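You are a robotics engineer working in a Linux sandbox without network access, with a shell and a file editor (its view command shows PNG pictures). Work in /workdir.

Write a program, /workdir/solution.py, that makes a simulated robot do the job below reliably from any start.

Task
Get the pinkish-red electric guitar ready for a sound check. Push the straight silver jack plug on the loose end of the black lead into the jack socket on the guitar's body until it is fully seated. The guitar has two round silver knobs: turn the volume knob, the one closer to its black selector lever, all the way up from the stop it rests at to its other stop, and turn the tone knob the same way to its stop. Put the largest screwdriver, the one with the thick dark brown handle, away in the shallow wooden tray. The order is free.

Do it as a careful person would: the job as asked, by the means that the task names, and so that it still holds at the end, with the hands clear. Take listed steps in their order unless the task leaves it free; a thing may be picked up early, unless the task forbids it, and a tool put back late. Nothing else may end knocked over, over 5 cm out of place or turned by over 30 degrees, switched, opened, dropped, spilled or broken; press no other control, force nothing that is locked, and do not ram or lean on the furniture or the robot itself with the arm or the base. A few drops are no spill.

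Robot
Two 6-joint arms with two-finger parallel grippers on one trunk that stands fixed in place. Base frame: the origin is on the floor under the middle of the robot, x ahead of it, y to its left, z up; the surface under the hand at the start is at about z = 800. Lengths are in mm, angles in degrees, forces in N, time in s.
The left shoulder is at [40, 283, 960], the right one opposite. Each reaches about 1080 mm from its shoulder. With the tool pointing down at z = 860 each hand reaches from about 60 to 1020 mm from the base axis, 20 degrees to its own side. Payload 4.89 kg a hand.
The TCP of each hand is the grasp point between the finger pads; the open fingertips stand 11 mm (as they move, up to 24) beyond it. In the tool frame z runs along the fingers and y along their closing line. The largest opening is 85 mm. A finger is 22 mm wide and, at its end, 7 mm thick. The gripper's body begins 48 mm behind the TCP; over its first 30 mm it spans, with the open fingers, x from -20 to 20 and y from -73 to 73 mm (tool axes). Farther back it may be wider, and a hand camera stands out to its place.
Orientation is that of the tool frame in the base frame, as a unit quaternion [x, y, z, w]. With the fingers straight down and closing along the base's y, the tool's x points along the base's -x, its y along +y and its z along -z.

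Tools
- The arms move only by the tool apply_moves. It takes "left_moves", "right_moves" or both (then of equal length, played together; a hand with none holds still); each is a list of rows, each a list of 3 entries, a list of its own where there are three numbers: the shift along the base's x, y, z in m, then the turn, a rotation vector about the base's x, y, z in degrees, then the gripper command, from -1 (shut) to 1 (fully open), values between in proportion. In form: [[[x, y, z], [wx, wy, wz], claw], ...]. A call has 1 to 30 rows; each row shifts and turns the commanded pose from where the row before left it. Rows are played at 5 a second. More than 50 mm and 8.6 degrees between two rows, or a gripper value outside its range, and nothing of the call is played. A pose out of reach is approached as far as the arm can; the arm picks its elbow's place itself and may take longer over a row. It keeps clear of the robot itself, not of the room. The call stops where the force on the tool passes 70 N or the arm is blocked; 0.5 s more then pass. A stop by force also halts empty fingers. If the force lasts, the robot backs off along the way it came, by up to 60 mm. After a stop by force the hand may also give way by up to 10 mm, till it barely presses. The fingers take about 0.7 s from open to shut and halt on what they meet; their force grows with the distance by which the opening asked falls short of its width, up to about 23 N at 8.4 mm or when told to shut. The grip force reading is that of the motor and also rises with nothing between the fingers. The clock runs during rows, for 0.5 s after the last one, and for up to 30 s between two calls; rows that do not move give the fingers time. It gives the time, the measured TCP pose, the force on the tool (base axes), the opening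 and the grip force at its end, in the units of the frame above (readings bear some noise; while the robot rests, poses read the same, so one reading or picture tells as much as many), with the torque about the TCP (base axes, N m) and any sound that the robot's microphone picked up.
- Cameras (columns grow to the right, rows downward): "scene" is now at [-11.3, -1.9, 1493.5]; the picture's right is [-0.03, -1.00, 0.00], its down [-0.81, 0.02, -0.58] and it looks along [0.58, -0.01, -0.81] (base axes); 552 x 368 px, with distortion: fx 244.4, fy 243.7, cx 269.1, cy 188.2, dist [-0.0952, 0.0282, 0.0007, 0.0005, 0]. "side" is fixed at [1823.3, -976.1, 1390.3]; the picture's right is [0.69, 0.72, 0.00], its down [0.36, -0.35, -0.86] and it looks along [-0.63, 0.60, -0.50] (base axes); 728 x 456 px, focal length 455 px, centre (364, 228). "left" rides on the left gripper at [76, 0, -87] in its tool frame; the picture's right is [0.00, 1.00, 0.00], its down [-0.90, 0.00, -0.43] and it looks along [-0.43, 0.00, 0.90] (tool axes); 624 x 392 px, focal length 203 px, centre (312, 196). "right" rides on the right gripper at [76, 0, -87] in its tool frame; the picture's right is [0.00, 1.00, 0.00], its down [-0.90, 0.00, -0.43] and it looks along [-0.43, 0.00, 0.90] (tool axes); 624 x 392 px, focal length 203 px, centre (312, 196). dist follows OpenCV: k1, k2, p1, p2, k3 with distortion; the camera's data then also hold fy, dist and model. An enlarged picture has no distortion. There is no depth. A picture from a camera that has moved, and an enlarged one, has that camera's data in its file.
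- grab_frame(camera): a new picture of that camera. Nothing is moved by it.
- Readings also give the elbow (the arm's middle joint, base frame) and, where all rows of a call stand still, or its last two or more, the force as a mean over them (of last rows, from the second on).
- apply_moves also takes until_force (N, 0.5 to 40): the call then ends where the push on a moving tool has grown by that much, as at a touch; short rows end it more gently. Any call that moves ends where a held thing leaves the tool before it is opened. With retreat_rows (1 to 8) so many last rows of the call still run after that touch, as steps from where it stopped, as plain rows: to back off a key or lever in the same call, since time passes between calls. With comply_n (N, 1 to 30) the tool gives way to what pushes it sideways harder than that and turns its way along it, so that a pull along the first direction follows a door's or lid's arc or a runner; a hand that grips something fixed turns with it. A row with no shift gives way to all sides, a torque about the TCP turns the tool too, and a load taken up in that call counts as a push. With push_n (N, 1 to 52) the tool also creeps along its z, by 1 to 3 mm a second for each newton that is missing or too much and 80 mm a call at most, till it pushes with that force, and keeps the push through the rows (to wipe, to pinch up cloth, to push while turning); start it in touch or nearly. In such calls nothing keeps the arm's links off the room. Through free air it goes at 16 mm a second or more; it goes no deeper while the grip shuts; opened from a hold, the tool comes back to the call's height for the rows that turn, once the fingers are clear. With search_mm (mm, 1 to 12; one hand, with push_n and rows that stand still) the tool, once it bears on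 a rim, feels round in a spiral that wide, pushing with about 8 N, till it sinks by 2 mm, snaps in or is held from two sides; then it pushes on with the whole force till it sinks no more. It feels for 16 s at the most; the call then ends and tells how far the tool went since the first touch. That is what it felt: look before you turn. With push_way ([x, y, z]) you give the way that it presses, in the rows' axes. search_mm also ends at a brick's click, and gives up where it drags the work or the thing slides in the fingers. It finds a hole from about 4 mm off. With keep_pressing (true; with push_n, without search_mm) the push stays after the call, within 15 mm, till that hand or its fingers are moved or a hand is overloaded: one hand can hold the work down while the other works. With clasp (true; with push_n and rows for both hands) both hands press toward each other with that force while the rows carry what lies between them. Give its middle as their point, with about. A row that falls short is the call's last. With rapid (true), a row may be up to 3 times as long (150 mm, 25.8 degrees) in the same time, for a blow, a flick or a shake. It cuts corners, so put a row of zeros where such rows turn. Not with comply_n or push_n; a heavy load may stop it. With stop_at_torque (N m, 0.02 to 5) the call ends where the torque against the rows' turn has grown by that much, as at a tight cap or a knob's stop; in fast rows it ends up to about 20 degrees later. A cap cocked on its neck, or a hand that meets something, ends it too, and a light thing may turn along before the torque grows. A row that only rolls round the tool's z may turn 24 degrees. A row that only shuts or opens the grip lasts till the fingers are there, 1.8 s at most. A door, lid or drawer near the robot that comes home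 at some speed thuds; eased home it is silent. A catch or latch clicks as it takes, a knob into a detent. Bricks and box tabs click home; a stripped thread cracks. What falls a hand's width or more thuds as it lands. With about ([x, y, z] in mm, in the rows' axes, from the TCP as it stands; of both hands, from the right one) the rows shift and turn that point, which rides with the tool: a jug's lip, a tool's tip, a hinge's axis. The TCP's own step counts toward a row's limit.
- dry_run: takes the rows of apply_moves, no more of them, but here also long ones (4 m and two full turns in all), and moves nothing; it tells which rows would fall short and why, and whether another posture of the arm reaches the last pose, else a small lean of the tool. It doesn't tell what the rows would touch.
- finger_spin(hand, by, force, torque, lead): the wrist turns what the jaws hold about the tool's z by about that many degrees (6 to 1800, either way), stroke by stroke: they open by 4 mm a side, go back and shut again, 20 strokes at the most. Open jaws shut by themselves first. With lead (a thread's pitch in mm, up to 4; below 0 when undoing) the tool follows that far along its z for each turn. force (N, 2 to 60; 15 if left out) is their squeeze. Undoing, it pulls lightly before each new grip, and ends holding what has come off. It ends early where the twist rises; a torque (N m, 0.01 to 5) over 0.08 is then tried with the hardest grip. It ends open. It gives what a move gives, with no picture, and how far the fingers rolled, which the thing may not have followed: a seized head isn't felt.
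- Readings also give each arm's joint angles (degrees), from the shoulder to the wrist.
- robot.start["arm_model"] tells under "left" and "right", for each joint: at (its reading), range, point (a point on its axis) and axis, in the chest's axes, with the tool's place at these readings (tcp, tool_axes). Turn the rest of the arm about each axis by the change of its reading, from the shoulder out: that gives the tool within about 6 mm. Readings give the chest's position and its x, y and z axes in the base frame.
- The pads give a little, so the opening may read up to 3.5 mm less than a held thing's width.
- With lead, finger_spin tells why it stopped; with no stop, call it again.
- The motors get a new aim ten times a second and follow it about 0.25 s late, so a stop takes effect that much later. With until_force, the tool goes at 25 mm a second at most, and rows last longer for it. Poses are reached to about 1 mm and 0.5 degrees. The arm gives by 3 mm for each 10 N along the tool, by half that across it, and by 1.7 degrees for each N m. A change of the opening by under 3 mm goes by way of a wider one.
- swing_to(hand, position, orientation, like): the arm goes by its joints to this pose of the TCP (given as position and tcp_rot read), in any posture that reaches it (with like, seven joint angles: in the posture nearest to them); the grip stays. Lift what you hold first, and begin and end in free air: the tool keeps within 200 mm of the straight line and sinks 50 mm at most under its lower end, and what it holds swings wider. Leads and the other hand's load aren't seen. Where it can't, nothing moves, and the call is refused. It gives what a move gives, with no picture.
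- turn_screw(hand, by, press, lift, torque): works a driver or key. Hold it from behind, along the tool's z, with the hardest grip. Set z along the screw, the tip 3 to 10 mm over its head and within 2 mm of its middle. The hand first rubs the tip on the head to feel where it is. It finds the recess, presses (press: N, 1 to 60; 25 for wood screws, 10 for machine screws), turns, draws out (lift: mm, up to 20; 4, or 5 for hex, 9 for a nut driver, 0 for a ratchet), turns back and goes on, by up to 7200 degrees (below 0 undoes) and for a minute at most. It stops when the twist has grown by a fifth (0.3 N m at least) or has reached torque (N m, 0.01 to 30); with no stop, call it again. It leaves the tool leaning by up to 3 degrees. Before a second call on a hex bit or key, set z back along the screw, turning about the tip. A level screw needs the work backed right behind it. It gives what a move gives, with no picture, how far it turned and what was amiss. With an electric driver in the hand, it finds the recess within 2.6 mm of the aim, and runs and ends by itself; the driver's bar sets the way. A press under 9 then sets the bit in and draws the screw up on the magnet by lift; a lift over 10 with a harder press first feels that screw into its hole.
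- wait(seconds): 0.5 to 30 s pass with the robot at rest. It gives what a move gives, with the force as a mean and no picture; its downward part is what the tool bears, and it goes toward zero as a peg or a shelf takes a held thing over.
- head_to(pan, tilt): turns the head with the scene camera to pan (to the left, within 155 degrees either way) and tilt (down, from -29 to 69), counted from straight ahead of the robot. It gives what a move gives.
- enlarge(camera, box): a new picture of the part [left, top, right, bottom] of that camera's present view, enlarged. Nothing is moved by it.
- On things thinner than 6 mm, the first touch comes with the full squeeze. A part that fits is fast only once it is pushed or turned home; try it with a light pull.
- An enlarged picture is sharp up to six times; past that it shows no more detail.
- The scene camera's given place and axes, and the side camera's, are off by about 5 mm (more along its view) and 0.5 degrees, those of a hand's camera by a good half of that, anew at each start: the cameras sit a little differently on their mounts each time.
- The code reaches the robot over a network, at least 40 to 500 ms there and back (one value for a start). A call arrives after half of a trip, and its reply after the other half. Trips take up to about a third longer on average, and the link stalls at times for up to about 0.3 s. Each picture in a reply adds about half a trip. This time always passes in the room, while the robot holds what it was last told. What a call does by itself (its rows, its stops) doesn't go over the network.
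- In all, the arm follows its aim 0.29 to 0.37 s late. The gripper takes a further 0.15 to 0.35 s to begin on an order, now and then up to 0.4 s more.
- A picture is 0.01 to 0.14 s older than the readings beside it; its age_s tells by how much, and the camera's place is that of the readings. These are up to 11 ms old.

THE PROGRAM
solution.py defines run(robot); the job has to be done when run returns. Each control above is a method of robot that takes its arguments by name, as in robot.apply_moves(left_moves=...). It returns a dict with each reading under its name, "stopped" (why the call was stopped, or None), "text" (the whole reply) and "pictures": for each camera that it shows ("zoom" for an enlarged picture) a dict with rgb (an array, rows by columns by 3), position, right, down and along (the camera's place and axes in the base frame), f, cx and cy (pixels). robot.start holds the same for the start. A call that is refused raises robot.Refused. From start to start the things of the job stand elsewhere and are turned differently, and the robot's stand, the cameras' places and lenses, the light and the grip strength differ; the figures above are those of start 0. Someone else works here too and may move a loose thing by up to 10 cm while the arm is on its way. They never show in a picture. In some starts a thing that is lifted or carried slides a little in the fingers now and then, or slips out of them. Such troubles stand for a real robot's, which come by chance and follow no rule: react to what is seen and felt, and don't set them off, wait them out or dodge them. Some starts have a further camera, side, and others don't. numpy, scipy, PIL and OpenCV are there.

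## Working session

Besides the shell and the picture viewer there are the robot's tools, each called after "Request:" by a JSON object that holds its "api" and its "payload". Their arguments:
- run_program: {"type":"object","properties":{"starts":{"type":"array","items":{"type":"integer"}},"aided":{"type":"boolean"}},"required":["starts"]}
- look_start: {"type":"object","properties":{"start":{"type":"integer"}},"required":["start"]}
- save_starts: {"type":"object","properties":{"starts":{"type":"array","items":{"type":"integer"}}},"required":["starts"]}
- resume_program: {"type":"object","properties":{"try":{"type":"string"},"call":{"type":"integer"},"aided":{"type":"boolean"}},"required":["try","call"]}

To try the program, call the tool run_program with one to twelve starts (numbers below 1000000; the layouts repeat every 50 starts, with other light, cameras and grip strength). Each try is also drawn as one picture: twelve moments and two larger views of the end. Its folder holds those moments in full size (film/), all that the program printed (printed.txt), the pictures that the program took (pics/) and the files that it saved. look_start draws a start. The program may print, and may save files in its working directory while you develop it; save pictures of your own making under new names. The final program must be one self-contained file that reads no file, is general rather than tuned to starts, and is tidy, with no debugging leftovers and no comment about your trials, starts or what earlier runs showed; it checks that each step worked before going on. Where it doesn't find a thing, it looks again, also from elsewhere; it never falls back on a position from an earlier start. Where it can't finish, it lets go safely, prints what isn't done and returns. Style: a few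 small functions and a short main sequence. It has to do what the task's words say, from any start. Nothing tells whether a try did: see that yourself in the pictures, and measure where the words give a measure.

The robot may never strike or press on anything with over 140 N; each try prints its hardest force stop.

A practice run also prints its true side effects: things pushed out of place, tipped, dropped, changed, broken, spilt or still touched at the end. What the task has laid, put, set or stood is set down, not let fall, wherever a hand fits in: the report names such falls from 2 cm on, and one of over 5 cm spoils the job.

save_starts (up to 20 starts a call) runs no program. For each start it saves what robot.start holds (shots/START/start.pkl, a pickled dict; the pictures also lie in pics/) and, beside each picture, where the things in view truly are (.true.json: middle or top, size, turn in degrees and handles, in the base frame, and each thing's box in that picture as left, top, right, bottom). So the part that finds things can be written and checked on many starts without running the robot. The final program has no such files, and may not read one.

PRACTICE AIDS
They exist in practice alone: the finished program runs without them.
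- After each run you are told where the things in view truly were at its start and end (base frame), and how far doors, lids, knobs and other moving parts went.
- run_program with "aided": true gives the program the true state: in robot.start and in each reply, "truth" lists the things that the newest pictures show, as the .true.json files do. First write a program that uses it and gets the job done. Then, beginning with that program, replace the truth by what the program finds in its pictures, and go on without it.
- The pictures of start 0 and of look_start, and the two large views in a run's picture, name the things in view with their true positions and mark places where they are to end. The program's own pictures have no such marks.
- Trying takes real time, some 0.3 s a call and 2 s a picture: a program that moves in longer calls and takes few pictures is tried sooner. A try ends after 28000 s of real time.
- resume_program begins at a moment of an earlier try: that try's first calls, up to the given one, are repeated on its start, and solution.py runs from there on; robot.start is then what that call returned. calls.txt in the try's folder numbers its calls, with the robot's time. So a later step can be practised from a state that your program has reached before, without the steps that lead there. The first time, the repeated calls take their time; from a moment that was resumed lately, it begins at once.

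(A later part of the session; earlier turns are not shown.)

View /workdir/runs/022_start40/film.png

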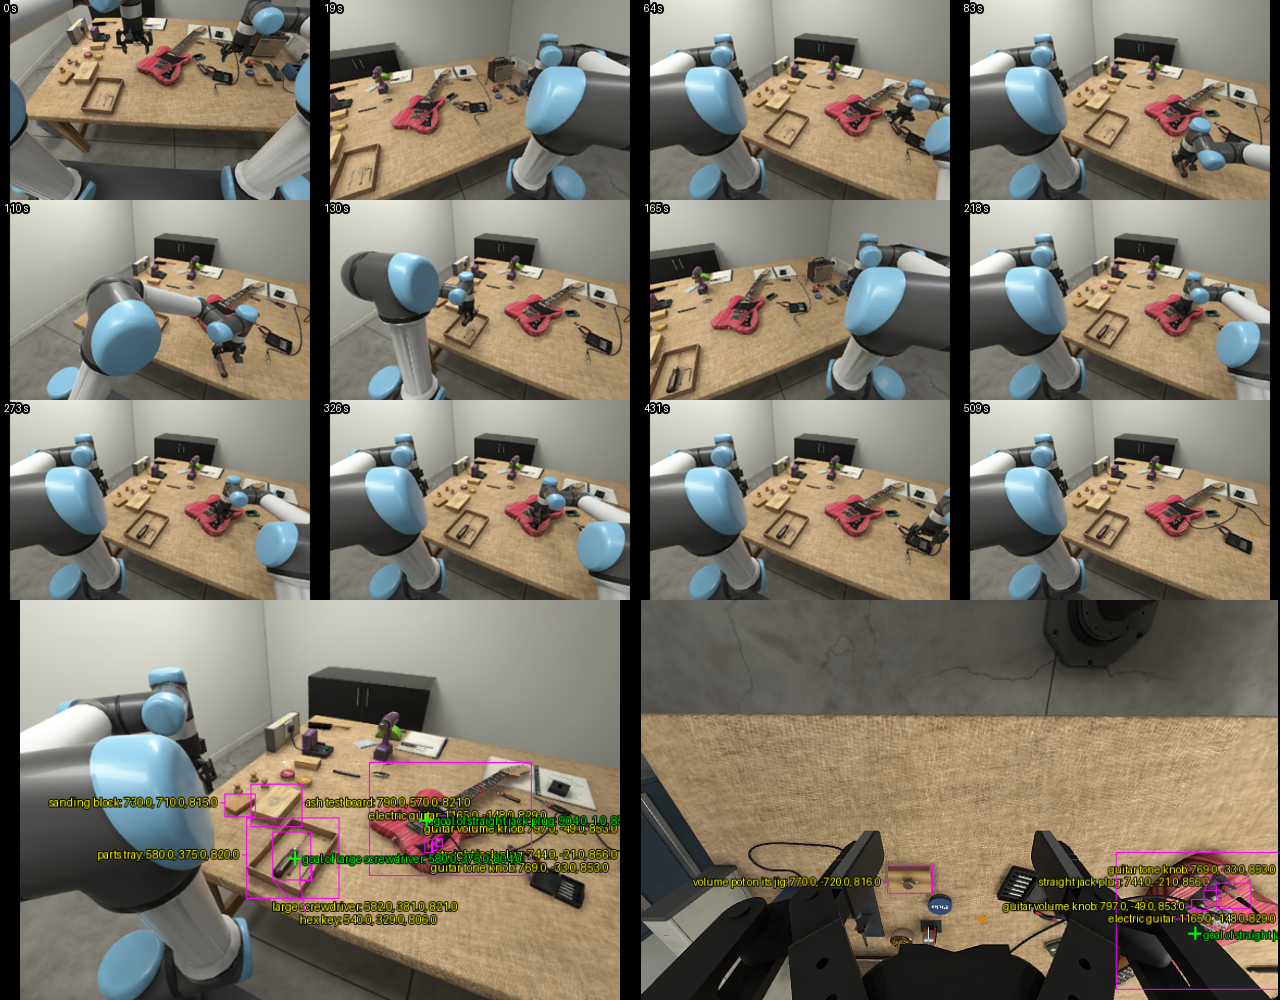

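Request:
{"api": "run_program", "payload": {"starts": [45,46,47,48,49]}}

```text
start 45: the program ran to its end; ended at 664 s after 251 calls; force stops 0; side effects: none; picture: runs/023_start45/film.png
truly, at the start (base frame, mm): straight jack plug middle [602.0, -350.0, 806.0], turned -90.0 degrees; electric guitar middle [1116.0, -148.0, 829.0], turned -30.0 degrees; guitar volume knob middle [748.0, -49.0, 853.0], turned to 0.0 degrees (shut 0.0, open 300.0); guitar tone knob middle [720.0, -33.0, 853.0], turned to 150.0 degrees (shut 0.0, open 300.0); large screwdriver middle [870.0, -268.0, 817.0], turned 24.0 degrees; parts tray top [488.0, 374.0, 804.0], turned 82.0 degrees; narrow slotted bit middle [712.0, -448.0, 807.0], turned -107.0 degrees; bit case clasp middle [774.0, -348.0, 815.0], turned to -0.0 degrees (shut 90.0, open 0.0); small cross-head bit middle [726.0, -453.0, 807.0], turned -107.0 degrees; bit case lid middle [761.0, -391.0, 805.0], turned to 0.0 degrees (shut 180.0, open 0.0); wide slotted bit middle [741.0, -457.0, 807.0], turned -107.0 degrees; bit case middle [740.0, -459.0, 809.0], turned -107.0 degrees; parts tray middle [488.0, 374.0, 820.0], turned 82.0 degrees; large cross-head bit middle [755.0, -461.0, 807.0], turned -107.0 degrees; hex bit middle [769.0, -466.0, 807.0], turned -107.0 degrees; diagonal pliers middle [843.0, -328.0, 805.0], turned -131.0 degrees
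truly, at the end (base frame, mm): straight jack plug middle [695.0, -21.0, 856.0], turned -88.0 degrees; electric guitar middle [1116.0, -148.0, 829.0], turned -30.0 degrees; guitar volume knob middle [748.0, -49.0, 853.0], turned to 300.0 degrees (shut 0.0, open 300.0); guitar tone knob middle [720.0, -33.0, 853.0], turned to 300.0 degrees (shut 0.0, open 300.0); large screwdriver middle [492.0, 375.0, 821.0], turned -9.0 degrees; parts tray top [488.0, 374.0, 804.0], turned 82.0 degrees; hex key middle [532.0, 416.0, 806.0], turned 85.0 degrees; pickup spring middle [369.0, 408.0, 806.0], turned 154.0 degrees; parts tray middle [488.0, 374.0, 820.0], turned 82.0 degrees; sanding block middle [680.0, 710.0, 815.0], turned -10.0 degrees; ash test board middle [740.0, 570.0, 821.0], turned 0.0 degrees; volume pot on its jig middle [720.0, -720.0, 816.0], turned -90.0 degrees; narrow slotted bit middle [712.0, -448.0, 807.0], turned -107.0 degrees; small cross-head bit middle [726.0, -453.0, 807.0], turned -107.0 degrees; bit case middle [740.0, -459.0, 809.0], turned -107.0 degrees; wide slotted bit middle [741.0, -457.0, 807.0], turned -107.0 degrees
truly, parts that move: guitar volume knob turns from 0 (shut) to 300 (open) degrees: 0 at the start, 0 to 300 on the way, 300 at the end; guitar tone knob turns from 0 (shut) to 300 (open) degrees: 150 at the start, 150 to 300 on the way, 300 at the end; bit case clasp turns from 90 (shut) to 0 (open) degrees: -0 at the start, -0 to -0 on the way, -0 at the end; bit case lid turns from 180 (shut) to 0 (open) degrees: 0 at the start, 0 to 0 on the way, 0 at the end; diagonal pliers handle turns from 0 (shut) to -24 (open) degrees: 0 at the start, 0 to 0 on the way, 0 at the end; tuner key slides from 0 (shut) to 2 (open) mm: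 -0 at the start, -0 to -0 on the way, -0 at the end; pickup selector switch turns from -28 (shut) to 28 (open) degrees: -28 at the start, -28 to -28 on the way, -28 at the end; neck pickup slides from -3 (shut) to 2 (open) mm: -0 at the start, -0 to -0 on the way, -0 at the end
While putting the screwdriver away: the large screwdriver is not where it was expected
Ready for the sound check.

start 46: the program ran to its end; ended at 416 s after 206 calls; force stops 0; side effects: none; picture: runs/023_start46/film.png
truly, at the start (base frame, mm): straight jack plug middle [602.0, -300.0, 806.0], turned -90.0 degrees; electric guitar middle [1116.0, -98.0, 829.0], turned -30.0 degrees; guitar volume knob middle [748.0, 1.0, 853.0], turned to 0.0 degrees (shut 0.0, open 300.0); guitar tone knob middle [720.0, 17.0, 853.0], turned to 150.0 degrees (shut 0.0, open 300.0); large screwdriver middle [870.0, -218.0, 817.0], turned 24.0 degrees; parts tray top [477.0, 282.0, 804.0], turned 8.0 degrees; hex key middle [530.0, 251.0, 806.0], turned 11.0 degrees; parts tray middle [477.0, 282.0, 820.0], turned 8.0 degrees; narrow slotted bit middle [712.0, -398.0, 807.0], turned -107.0 degrees; small cross-head bit middle [726.0, -403.0, 807.0], turned -107.0 degrees; bit case clasp middle [774.0, -298.0, 815.0], turned to -0.0 degrees (shut 90.0, open 0.0); wide slotted bit middle [741.0, -407.0, 807.0], turned -107.0 degrees; bit case lid middle [761.0, -341.0, 805.0], turned to 0.0 degrees (shut 180.0, open 0.0); bit case middle [740.0, -409.0, 809.0], turned -107.0 degrees; large cross-head bit middle [755.0, -412.0, 807.0], turned -107.0 degrees; hex bit middle [769.0, -416.0, 807.0], turned -107.0 degrees
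truly, at the end (base frame, mm): straight jack plug middle [695.0, 29.0, 856.0], turned -87.0 degrees; electric guitar middle [1116.0, -98.0, 829.0], turned -30.0 degrees; guitar volume knob middle [748.0, 1.0, 853.0], turned to 300.0 degrees (shut 0.0, open 300.0); guitar tone knob middle [720.0, 17.0, 853.0], turned to 300.0 degrees (shut 0.0, open 300.0); large screwdriver middle [477.0, 292.0, 821.0], turned 99.0 degrees; parts tray top [477.0, 282.0, 804.0], turned 8.0 degrees; sanding block middle [680.0, 760.0, 815.0], turned -10.0 degrees; volume pot on its jig middle [720.0, -670.0, 816.0], turned -90.0 degrees; ash test board middle [740.0, 620.0, 821.0], turned 0.0 degrees; parts tray middle [477.0, 282.0, 820.0], turned 8.0 degrees; narrow slotted bit middle [712.0, -398.0, 807.0], turned -107.0 degrees
truly, parts that move: guitar volume knob turns from 0 (shut) to 300 (open) degrees: 0 at the start, 0 to 300 on the way, 300 at the end; guitar tone knob turns from 0 (shut) to 300 (open) degrees: 150 at the start, 150 to 300 on the way, 300 at the end; bit case clasp turns from 90 (shut) to 0 (open) degrees: -0 at the start, -0 to -0 on the way, -0 at the end; bit case lid turns from 180 (shut) to 0 (open) degrees: 0 at the start, 0 to 0 on the way, 0 at the end; diagonal pliers handle turns from 0 (shut) to -24 (open) degrees: 0 at the start, 0 to 0 on the way, 0 at the end; tuner key slides from 0 (shut) to 2 (open) mm: -0 at the start, -0 to -0 on the way, -0 at the end; treble side pickup screw turns from -1800 (shut) to 1800 (open) degrees: -0 at the start, -0 to -0 on the way, -0 at the end; pickup selector switch turns from -28 (shut) to 28 (open) degrees: -28 at the start, -28 to -28 on the way, -28 at the end
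Ready for the sound check.

start 47: the program ran to its end; ended at 401 s after 185 calls; force stops 0; side effects: none; picture: runs/023_start47/film.png
truly, at the start (base frame, mm): straight jack plug middle [602.0, -400.0, 806.0], turned -90.0 degrees; electric guitar middle [1116.0, -198.0, 829.0], turned -30.0 degrees; guitar volume knob middle [748.0, -99.0, 853.0], turned to 0.0 degrees (shut 0.0, open 300.0); guitar tone knob middle [720.0, -83.0, 853.0], turned to 150.0 degrees (shut 0.0, open 300.0); large screwdriver middle [870.0, -318.0, 817.0], turned 24.0 degrees; parts tray top [483.0, 164.0, 804.0], turned 8.0 degrees; parts tray middle [483.0, 164.0, 820.0], turned 8.0 degrees; hex key middle [536.0, 133.0, 806.0], turned 11.0 degrees; narrow slotted bit middle [712.0, -498.0, 807.0], turned -107.0 degrees; small cross-head bit middle [726.0, -503.0, 807.0], turned -107.0 degrees; wide slotted bit middle [741.0, -507.0, 807.0], turned -107.0 degrees; bit case middle [740.0, -509.0, 809.0], turned -107.0 degrees; bit case lid middle [761.0, -441.0, 805.0], turned to 0.0 degrees (shut 180.0, open 0.0); bit case clasp middle [774.0, -398.0, 815.0], turned to -0.0 degrees (shut 90.0, open 0.0); large cross-head bit middle [755.0, -511.0, 807.0], turned -107.0 degrees; hex bit middle [769.0, -516.0, 807.0], turned -107.0 degrees
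truly, at the end (base frame, mm): straight jack plug middle [694.0, -71.0, 856.0], turned -86.0 degrees; electric guitar middle [1115.0, -198.0, 829.0], turned -30.0 degrees; guitar volume knob middle [747.0, -99.0, 853.0], turned to 300.0 degrees (shut 0.0, open 300.0); guitar tone knob middle [719.0, -83.0, 853.0], turned to 300.0 degrees (shut 0.0, open 300.0); large screwdriver middle [483.0, 168.0, 821.0], turned 99.0 degrees; parts tray top [483.0, 164.0, 804.0], turned 8.0 degrees; sanding block middle [680.0, 660.0, 815.0], turned -10.0 degrees; narrow slotted bit middle [712.0, -498.0, 807.0], turned -107.0 degrees; ash test board middle [740.0, 520.0, 821.0], turned 0.0 degrees; small cross-head bit middle [726.0, -503.0, 807.0], turned -107.0 degrees; bit case middle [740.0, -509.0, 809.0], turned -107.0 degrees; wide slotted bit middle [741.0, -507.0, 807.0], turned -107.0 degrees; volume pot on its jig middle [720.0, -770.0, 816.0], turned -90.0 degrees; large cross-head bit middle [755.0, -511.0, 807.0], turned -107.0 degrees; hex bit middle [769.0, -516.0, 807.0], turned -107.0 degrees; yellow felt pad middle [770.0, 740.0, 823.0], turned -90.0 degrees
truly, parts that move: guitar volume knob turns from 0 (shut) to 300 (open) degrees: 0 at the start, 0 to 300 on the way, 300 at the end; guitar tone knob turns from 0 (shut) to 300 (open) degrees: 150 at the start, 150 to 300 on the way, 300 at the end; bit case lid turns from 180 (shut) to 0 (open) degrees: 0 at the start, 0 to 0 on the way, 0 at the end; bit case clasp turns from 90 (shut) to 0 (open) degrees: -0 at the start, -0 to -0 on the way, -0 at the end; diagonal pliers handle turns from 0 (shut) to -24 (open) degrees: 0 at the start, 0 to 0 on the way, 0 at the end; pickup selector switch turns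 from -28 (shut) to 28 (open) degrees: -28 at the start, -28 to -28 on the way, -28 at the end; tuner key slides from 0 (shut) to 2 (open) mm: -0 at the start, -0 to -0 on the way, -0 at the end; neck pickup slides from -3 (shut) to 2 (open) mm: -0 at the start, -0 to -0 on the way, -0 at the end
Ready for the sound check.

start 48: the program ran to its end; ended at 424 s after 215 calls; force stops 0; side effects: none; picture: runs/023_start48/film.png
truly, at the start (base frame, mm): straight jack plug middle [602.0, -350.0, 806.0], turned -90.0 degrees; electric guitar middle [1116.0, -148.0, 829.0], turned -30.0 degrees; guitar volume knob middle [748.0, -49.0, 853.0], turned to 0.0 degrees (shut 0.0, open 300.0); guitar tone knob middle [720.0, -33.0, 853.0], turned to 150.0 degrees (shut 0.0, open 300.0); large screwdriver middle [870.0, -268.0, 817.0], turned 24.0 degrees; parts tray top [582.0, 350.0, 804.0], turned -88.0 degrees; narrow slotted bit middle [712.0, -448.0, 807.0], turned -107.0 degrees; small cross-head bit middle [726.0, -453.0, 807.0], turned -107.0 degrees; bit case clasp middle [774.0, -348.0, 815.0], turned to -0.0 degrees (shut 90.0, open 0.0); hex key middle [546.0, 301.0, 806.0], turned -85.0 degrees; bit case lid middle [761.0, -391.0, 805.0], turned to 0.0 degrees (shut 180.0, open 0.0); wide slotted bit middle [740.0, -457.0, 807.0], turned -107.0 degrees; bit case middle [740.0, -459.0, 809.0], turned -107.0 degrees; large cross-head bit middle [755.0, -462.0, 807.0], turned -107.0 degrees; parts tray middle [582.0, 350.0, 820.0], turned -88.0 degrees; hex bit middle [769.0, -466.0, 807.0], turned -107.0 degrees
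truly, at the end (base frame, mm): straight jack plug middle [694.0, -21.0, 856.0], turned -89.0 degrees; electric guitar middle [1115.0, -148.0, 829.0], turned -30.0 degrees; guitar volume knob middle [747.0, -49.0, 853.0], turned to 300.0 degrees (shut 0.0, open 300.0); guitar tone knob middle [719.0, -33.0, 853.0], turned to 300.0 degrees (shut 0.0, open 300.0); large screwdriver middle [581.0, 347.0, 821.0], turned 3.0 degrees; parts tray top [582.0, 350.0, 804.0], turned -88.0 degrees; sanding block middle [680.0, 710.0, 815.0], turned -10.0 degrees; ash test board middle [740.0, 570.0, 821.0], turned 0.0 degrees; parts tray middle [582.0, 350.0, 820.0], turned -88.0 degrees; volume pot on its jig middle [720.0, -720.0, 816.0], turned -90.0 degrees; narrow slotted bit middle [712.0, -448.0, 807.0], turned -107.0 degrees; small cross-head bit middle [726.0, -453.0, 807.0], turned -107.0 degrees; bit case middle [740.0, -459.0, 809.0], turned -107.0 degrees; wide slotted bit middle [740.0, -457.0, 807.0], turned -107.0 degrees; hex key middle [546.0, 301.0, 806.0], turned -85.0 degrees; large cross-head bit middle [755.0, -462.0, 807.0], turned -107.0 degrees
truly, parts that move: guitar volume knob turns from 0 (shut) to 300 (open) degrees: 0 at the start, 0 to 300 on the way, 300 at the end; guitar tone knob turns from 0 (shut) to 300 (open) degrees: 150 at the start, 148.8 to 300 on the way, 300 at the end; bit case clasp turns from 90 (shut) to 0 (open) degrees: -0 at the start, -0 to -0 on the way, -0 at the end; bit case lid turns from 180 (shut) to 0 (open) degrees: 0 at the start, 0 to 0 on the way, 0 at the end; pickup selector switch turns from -28 (shut) to 28 (open) degrees: -28 at the start, -28 to -28 on the way, -28 at the end; diagonal pliers handle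 turns from 0 (shut) to -24 (open) degrees: 0 at the start, 0 to 0 on the way, 0 at the end; tuner key slides from 0 (shut) to 2 (open) mm: -0 at the start, -0 to -0 on the way, -0 at the end; neck pickup slides from -3 (shut) to 2 (open) mm: -0 at the start, -0 to -0 on the way, -0 at the end
Ready for the sound check.

start 49: the program ran to its end; ended at 495 s after 225 calls; force stops 0; side effects: none; picture: runs/023_start49/film.png
truly, at the start (base frame, mm): straight jack plug middle [652.0, -350.0, 806.0], turned -90.0 degrees; electric guitar middle [1166.0, -148.0, 829.0], turned -30.0 degrees; guitar tone knob middle [770.0, -33.0, 853.0], turned to 150.0 degrees (shut 0.0, open 300.0); large screwdriver middle [920.0, -268.0, 817.0], turned 24.0 degrees; parts tray top [525.0, 111.0, 804.0], turned 1.0 degrees; parts tray middle [525.0, 111.0, 820.0], turned 1.0 degrees; hex key middle [574.0, 74.0, 806.0], turned 5.0 degrees
truly, at the end (base frame, mm): straight jack plug middle [744.0, -21.0, 856.0], turned -83.0 degrees; electric guitar middle [1166.0, -148.0, 829.0], turned -30.0 degrees; guitar volume knob middle [797.0, -49.0, 853.0], turned to 300.0 degrees (shut 0.0, open 300.0); guitar tone knob middle [770.0, -33.0, 853.0], turned to 300.0 degrees (shut 0.0, open 300.0); large screwdriver middle [527.0, 108.0, 821.0], turned 93.0 degrees; parts tray top [525.0, 111.0, 804.0], turned 1.0 degrees; sanding block middle [730.0, 710.0, 815.0], turned -10.0 degrees; ash test board middle [790.0, 570.0, 821.0], turned 0.0 degrees; volume pot on its jig middle [770.0, -720.0, 816.0], turned -90.0 degrees
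truly, parts that move: guitar tone knob turns from 0 (shut) to 300 (open) degrees: 150 at the start, 150 to 300 on the way, 300 at the end; guitar volume knob turns from 0 (shut) to 300 (open) degrees: 0 at the start, 0 to 300 on the way, 300 at the end; diagonal pliers handle turns from 0 (shut) to -24 (open) degrees: 0 at the start, 0 to 0 on the way, 0 at the end; bit case clasp turns from 90 (shut) to 0 (open) degrees: -0 at the start, -0 to -0 on the way, -0 at the end; bit case lid turns from 180 (shut) to 0 (open) degrees: 0 at the start, 0 to 0 on the way, 0 at the end; tuner key slides from 0 (shut) to 2 (open) mm: -0 at the start, -0 to -0 on the way, -0 at the end; pickup selector switch turns from -28 (shut) to 28 (open) degrees: -28 at the start, -28 to -28 on the way, -28 at the end; neck pickup slides from -3 (shut) to 2 (open) mm: -0 at the start, -0 to -0 on the way, -0 at the end
While plugging the lead in: the jack plug has slipped out
Ready for the sound check.
```

```bash
cd /workdir; head -c 1200 runs/023_start45/calls.txt; echo; sed -n 18,75p runs/023_start45/calls.txt | cut -c1-150; ls runs/023_start45/pics | grep png | head -40 | tr '\n' ' '
```

```text
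1 3.0 s apply_moves
2 4.5 s apply_moves
3 8.5 s apply_moves
4 9.9 s apply_moves
5 12.0 s head_to
6 12.5 s enlarge
7 15.1 s head_to
8 15.6 s enlarge
9 18.1 s head_to
10 18.7 s enlarge
11 21.4 s head_to
12 22.0 s enlarge
13 24.2 s head_to
14 24.9 s enlarge
15 27.1 s head_to
16 27.6 s enlarge
17 58.6 s apply_moves
18 60.1 s apply_moves
19 60.7 s grab_frame
20 63.6 s apply_moves
21 64.1 s grab_frame
22 71.6 s apply_moves
23 72.2 s grab_frame
24 75.5 s apply_moves
25 76.8 s apply_moves
26 77.6 s grab_frame
27 81.1 s apply_moves
28 83.8 s apply_moves
29 86.0 s apply_moves
30 90.5 s apply_moves
31 94.9 s apply_moves
32 97.1 s apply_moves
33 100.1 s apply_moves
34 104.6 s apply_moves
35 106.0 s apply_moves
36 107.5 s apply_moves
37 112.7 s apply_moves
38 114.1 s apply_moves
39 114.7 s grab_frame
40 117.5 s apply_moves
41 118.0 s grab_frame
42 125.5 s apply_moves
43 126.1 s grab_frame
44 129.6 s apply_moves
45 131.0 s apply_moves
46 131.7 s grab_frame
47 134.2 s apply_moves
48 139.5 s apply_moves
49 141.0 s apply_moves
50 142.4 s apply_moves
51 144.7 s head_to
52 145.3 s enlarge
53 147.7 s head_to
54 148.3 s enlarge
55 150.7 s head_to
56 151.3 s enlarge
57 153.9 s head_to
58 154.4 s enlarge
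18 60.1 s apply_moves
19 60.7 s grab_frame
20 63.6 s apply_moves
21 64.1 s grab_frame
22 71.6 s apply_moves
23 72.2 s grab_frame
24 75.5 s apply_moves
25 76.8 s apply_moves
26 77.6 s grab_frame
27 81.1 s apply_moves
28 83.8 s apply_moves
29 86.0 s apply_moves
30 90.5 s apply_moves
31 94.9 s apply_moves
32 97.1 s apply_moves
33 100.1 s apply_moves
34 104.6 s apply_moves
35 106.0 s apply_moves
36 107.5 s apply_moves
37 112.7 s apply_moves
38 114.1 s apply_moves
39 114.7 s grab_frame
40 117.5 s apply_moves
41 118.0 s grab_frame
42 125.5 s apply_moves
43 126.1 s grab_frame
44 129.6 s apply_moves
45 131.0 s apply_moves
46 131.7 s grab_frame
47 134.2 s apply_moves
48 139.5 s apply_moves
49 141.0 s apply_moves
50 142.4 s apply_moves
51 144.7 s head_to
52 145.3 s enlarge
53 147.7 s head_to
54 148.3 s enlarge
55 150.7 s head_to
56 151.3 s enlarge
57 153.9 s head_to
58 154.4 s enlarge
59 156.7 s head_to
60 157.2 s enlarge
61 159.4 s head_to
62 160.0 s enlarge
63 176.2 s apply_moves
64 177.6 s apply_moves
65 178.2 s grab_frame
66 181.4 s apply_moves
67 182.1 s grab_frame
68 189.8 s apply_moves
69 190.4 s grab_frame
70 193.9 s apply_moves
71 195.3 s apply_moves
72 195.9 s grab_frame
73 199.4 s apply_moves
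74 202.1 s apply_moves
75 204.4 s apply_moves
000_left.png 000_right.png 000_scene.png 000_side.png 007_zoom.png 010_zoom.png 012_zoom.png 015_zoom.png 017_zoom.png 020_zoom.png 024_right.png 026_right.png 030_right.png 033_right.png 052_left.png 054_left.png 057_left.png 060_left.png 068_zoom.png 070_zoom.png 073_zoom.png 075_zoom.png 077_zoom.png 080_zoom.png 084_right.png 086_right.png 089_right.png 092_right.png 107_left.png 109_left.png 112_left.png 116_left.png 122_left.png 124_left.png 132_left.png 137_zoom.png 139_zoom.png 141_zoom.png 143_zoom.png 146_zoom.png 
```

View /workdir/runs/023_start45/film.png

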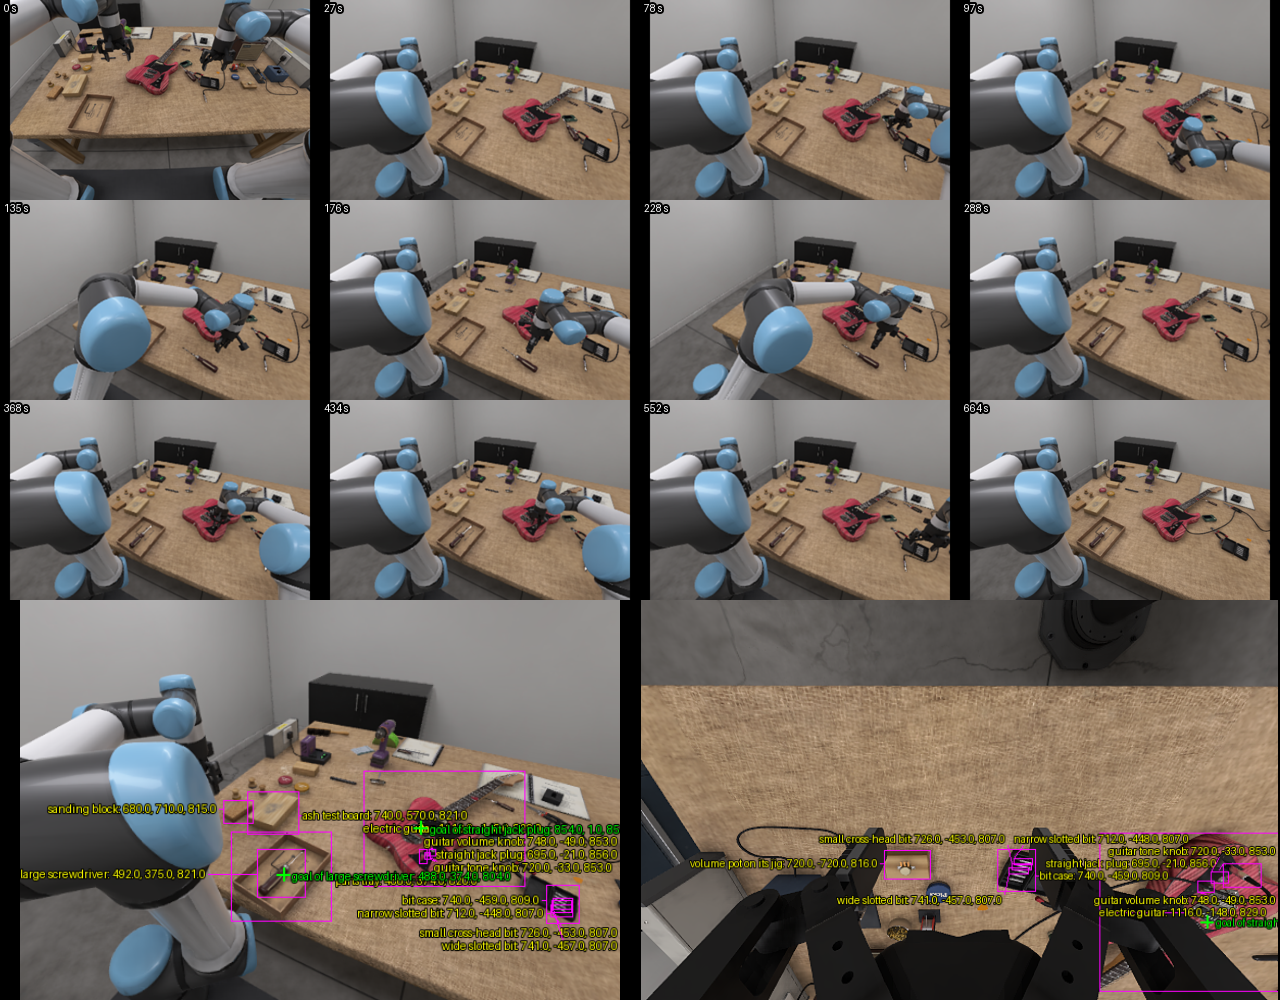

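```bash
cd /workdir && cmp solution.py dev/main.py && echo same && wc -l solution.py && grep -nE "open\(|pickle|truth|imwrite|\.save\(|np\.load" solution.py; ls runs | tail -20; echo; cat runs/023_start45/printed.txt | head -60; echo; sed -n 36,56p runs/023_start45/calls.txt | cut -c1-260
```

```text
same
684 solution.py
021_start75
021_start81
021_start82
021_start83
021_start84
022_start35
022_start36
022_start37
022_start38
022_start39
022_start40
022_start41
022_start42
022_start43
022_start44
023_start45
023_start46
023_start47
023_start48
023_start49

While putting the screwdriver away: the large screwdriver is not where it was expected
Ready for the sound check.

36 107.5 s apply_moves
37 112.7 s apply_moves
38 114.1 s apply_moves
39 114.7 s grab_frame
40 117.5 s apply_moves
41 118.0 s grab_frame
42 125.5 s apply_moves
43 126.1 s grab_frame
44 129.6 s apply_moves
45 131.0 s apply_moves
46 131.7 s grab_frame
47 134.2 s apply_moves
48 139.5 s apply_moves
49 141.0 s apply_moves
50 142.4 s apply_moves
51 144.7 s head_to
52 145.3 s enlarge
53 147.7 s head_to
54 148.3 s enlarge
55 150.7 s head_to
56 151.3 s enlarge
```

View /workdir/runs/023_start45/pics/057_left.png

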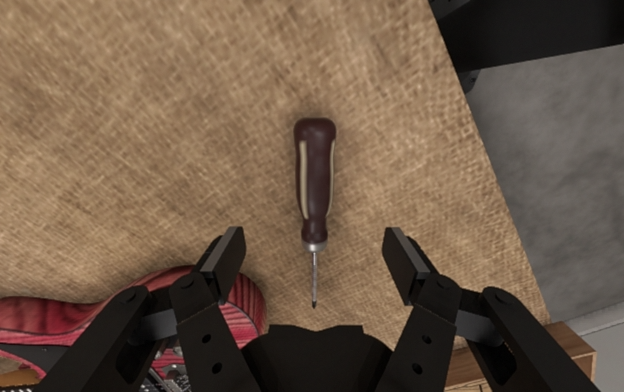

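View /workdir/runs/023_start45/pics/060_left.png

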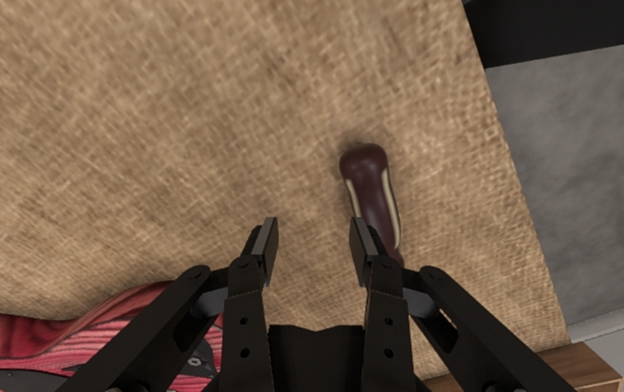

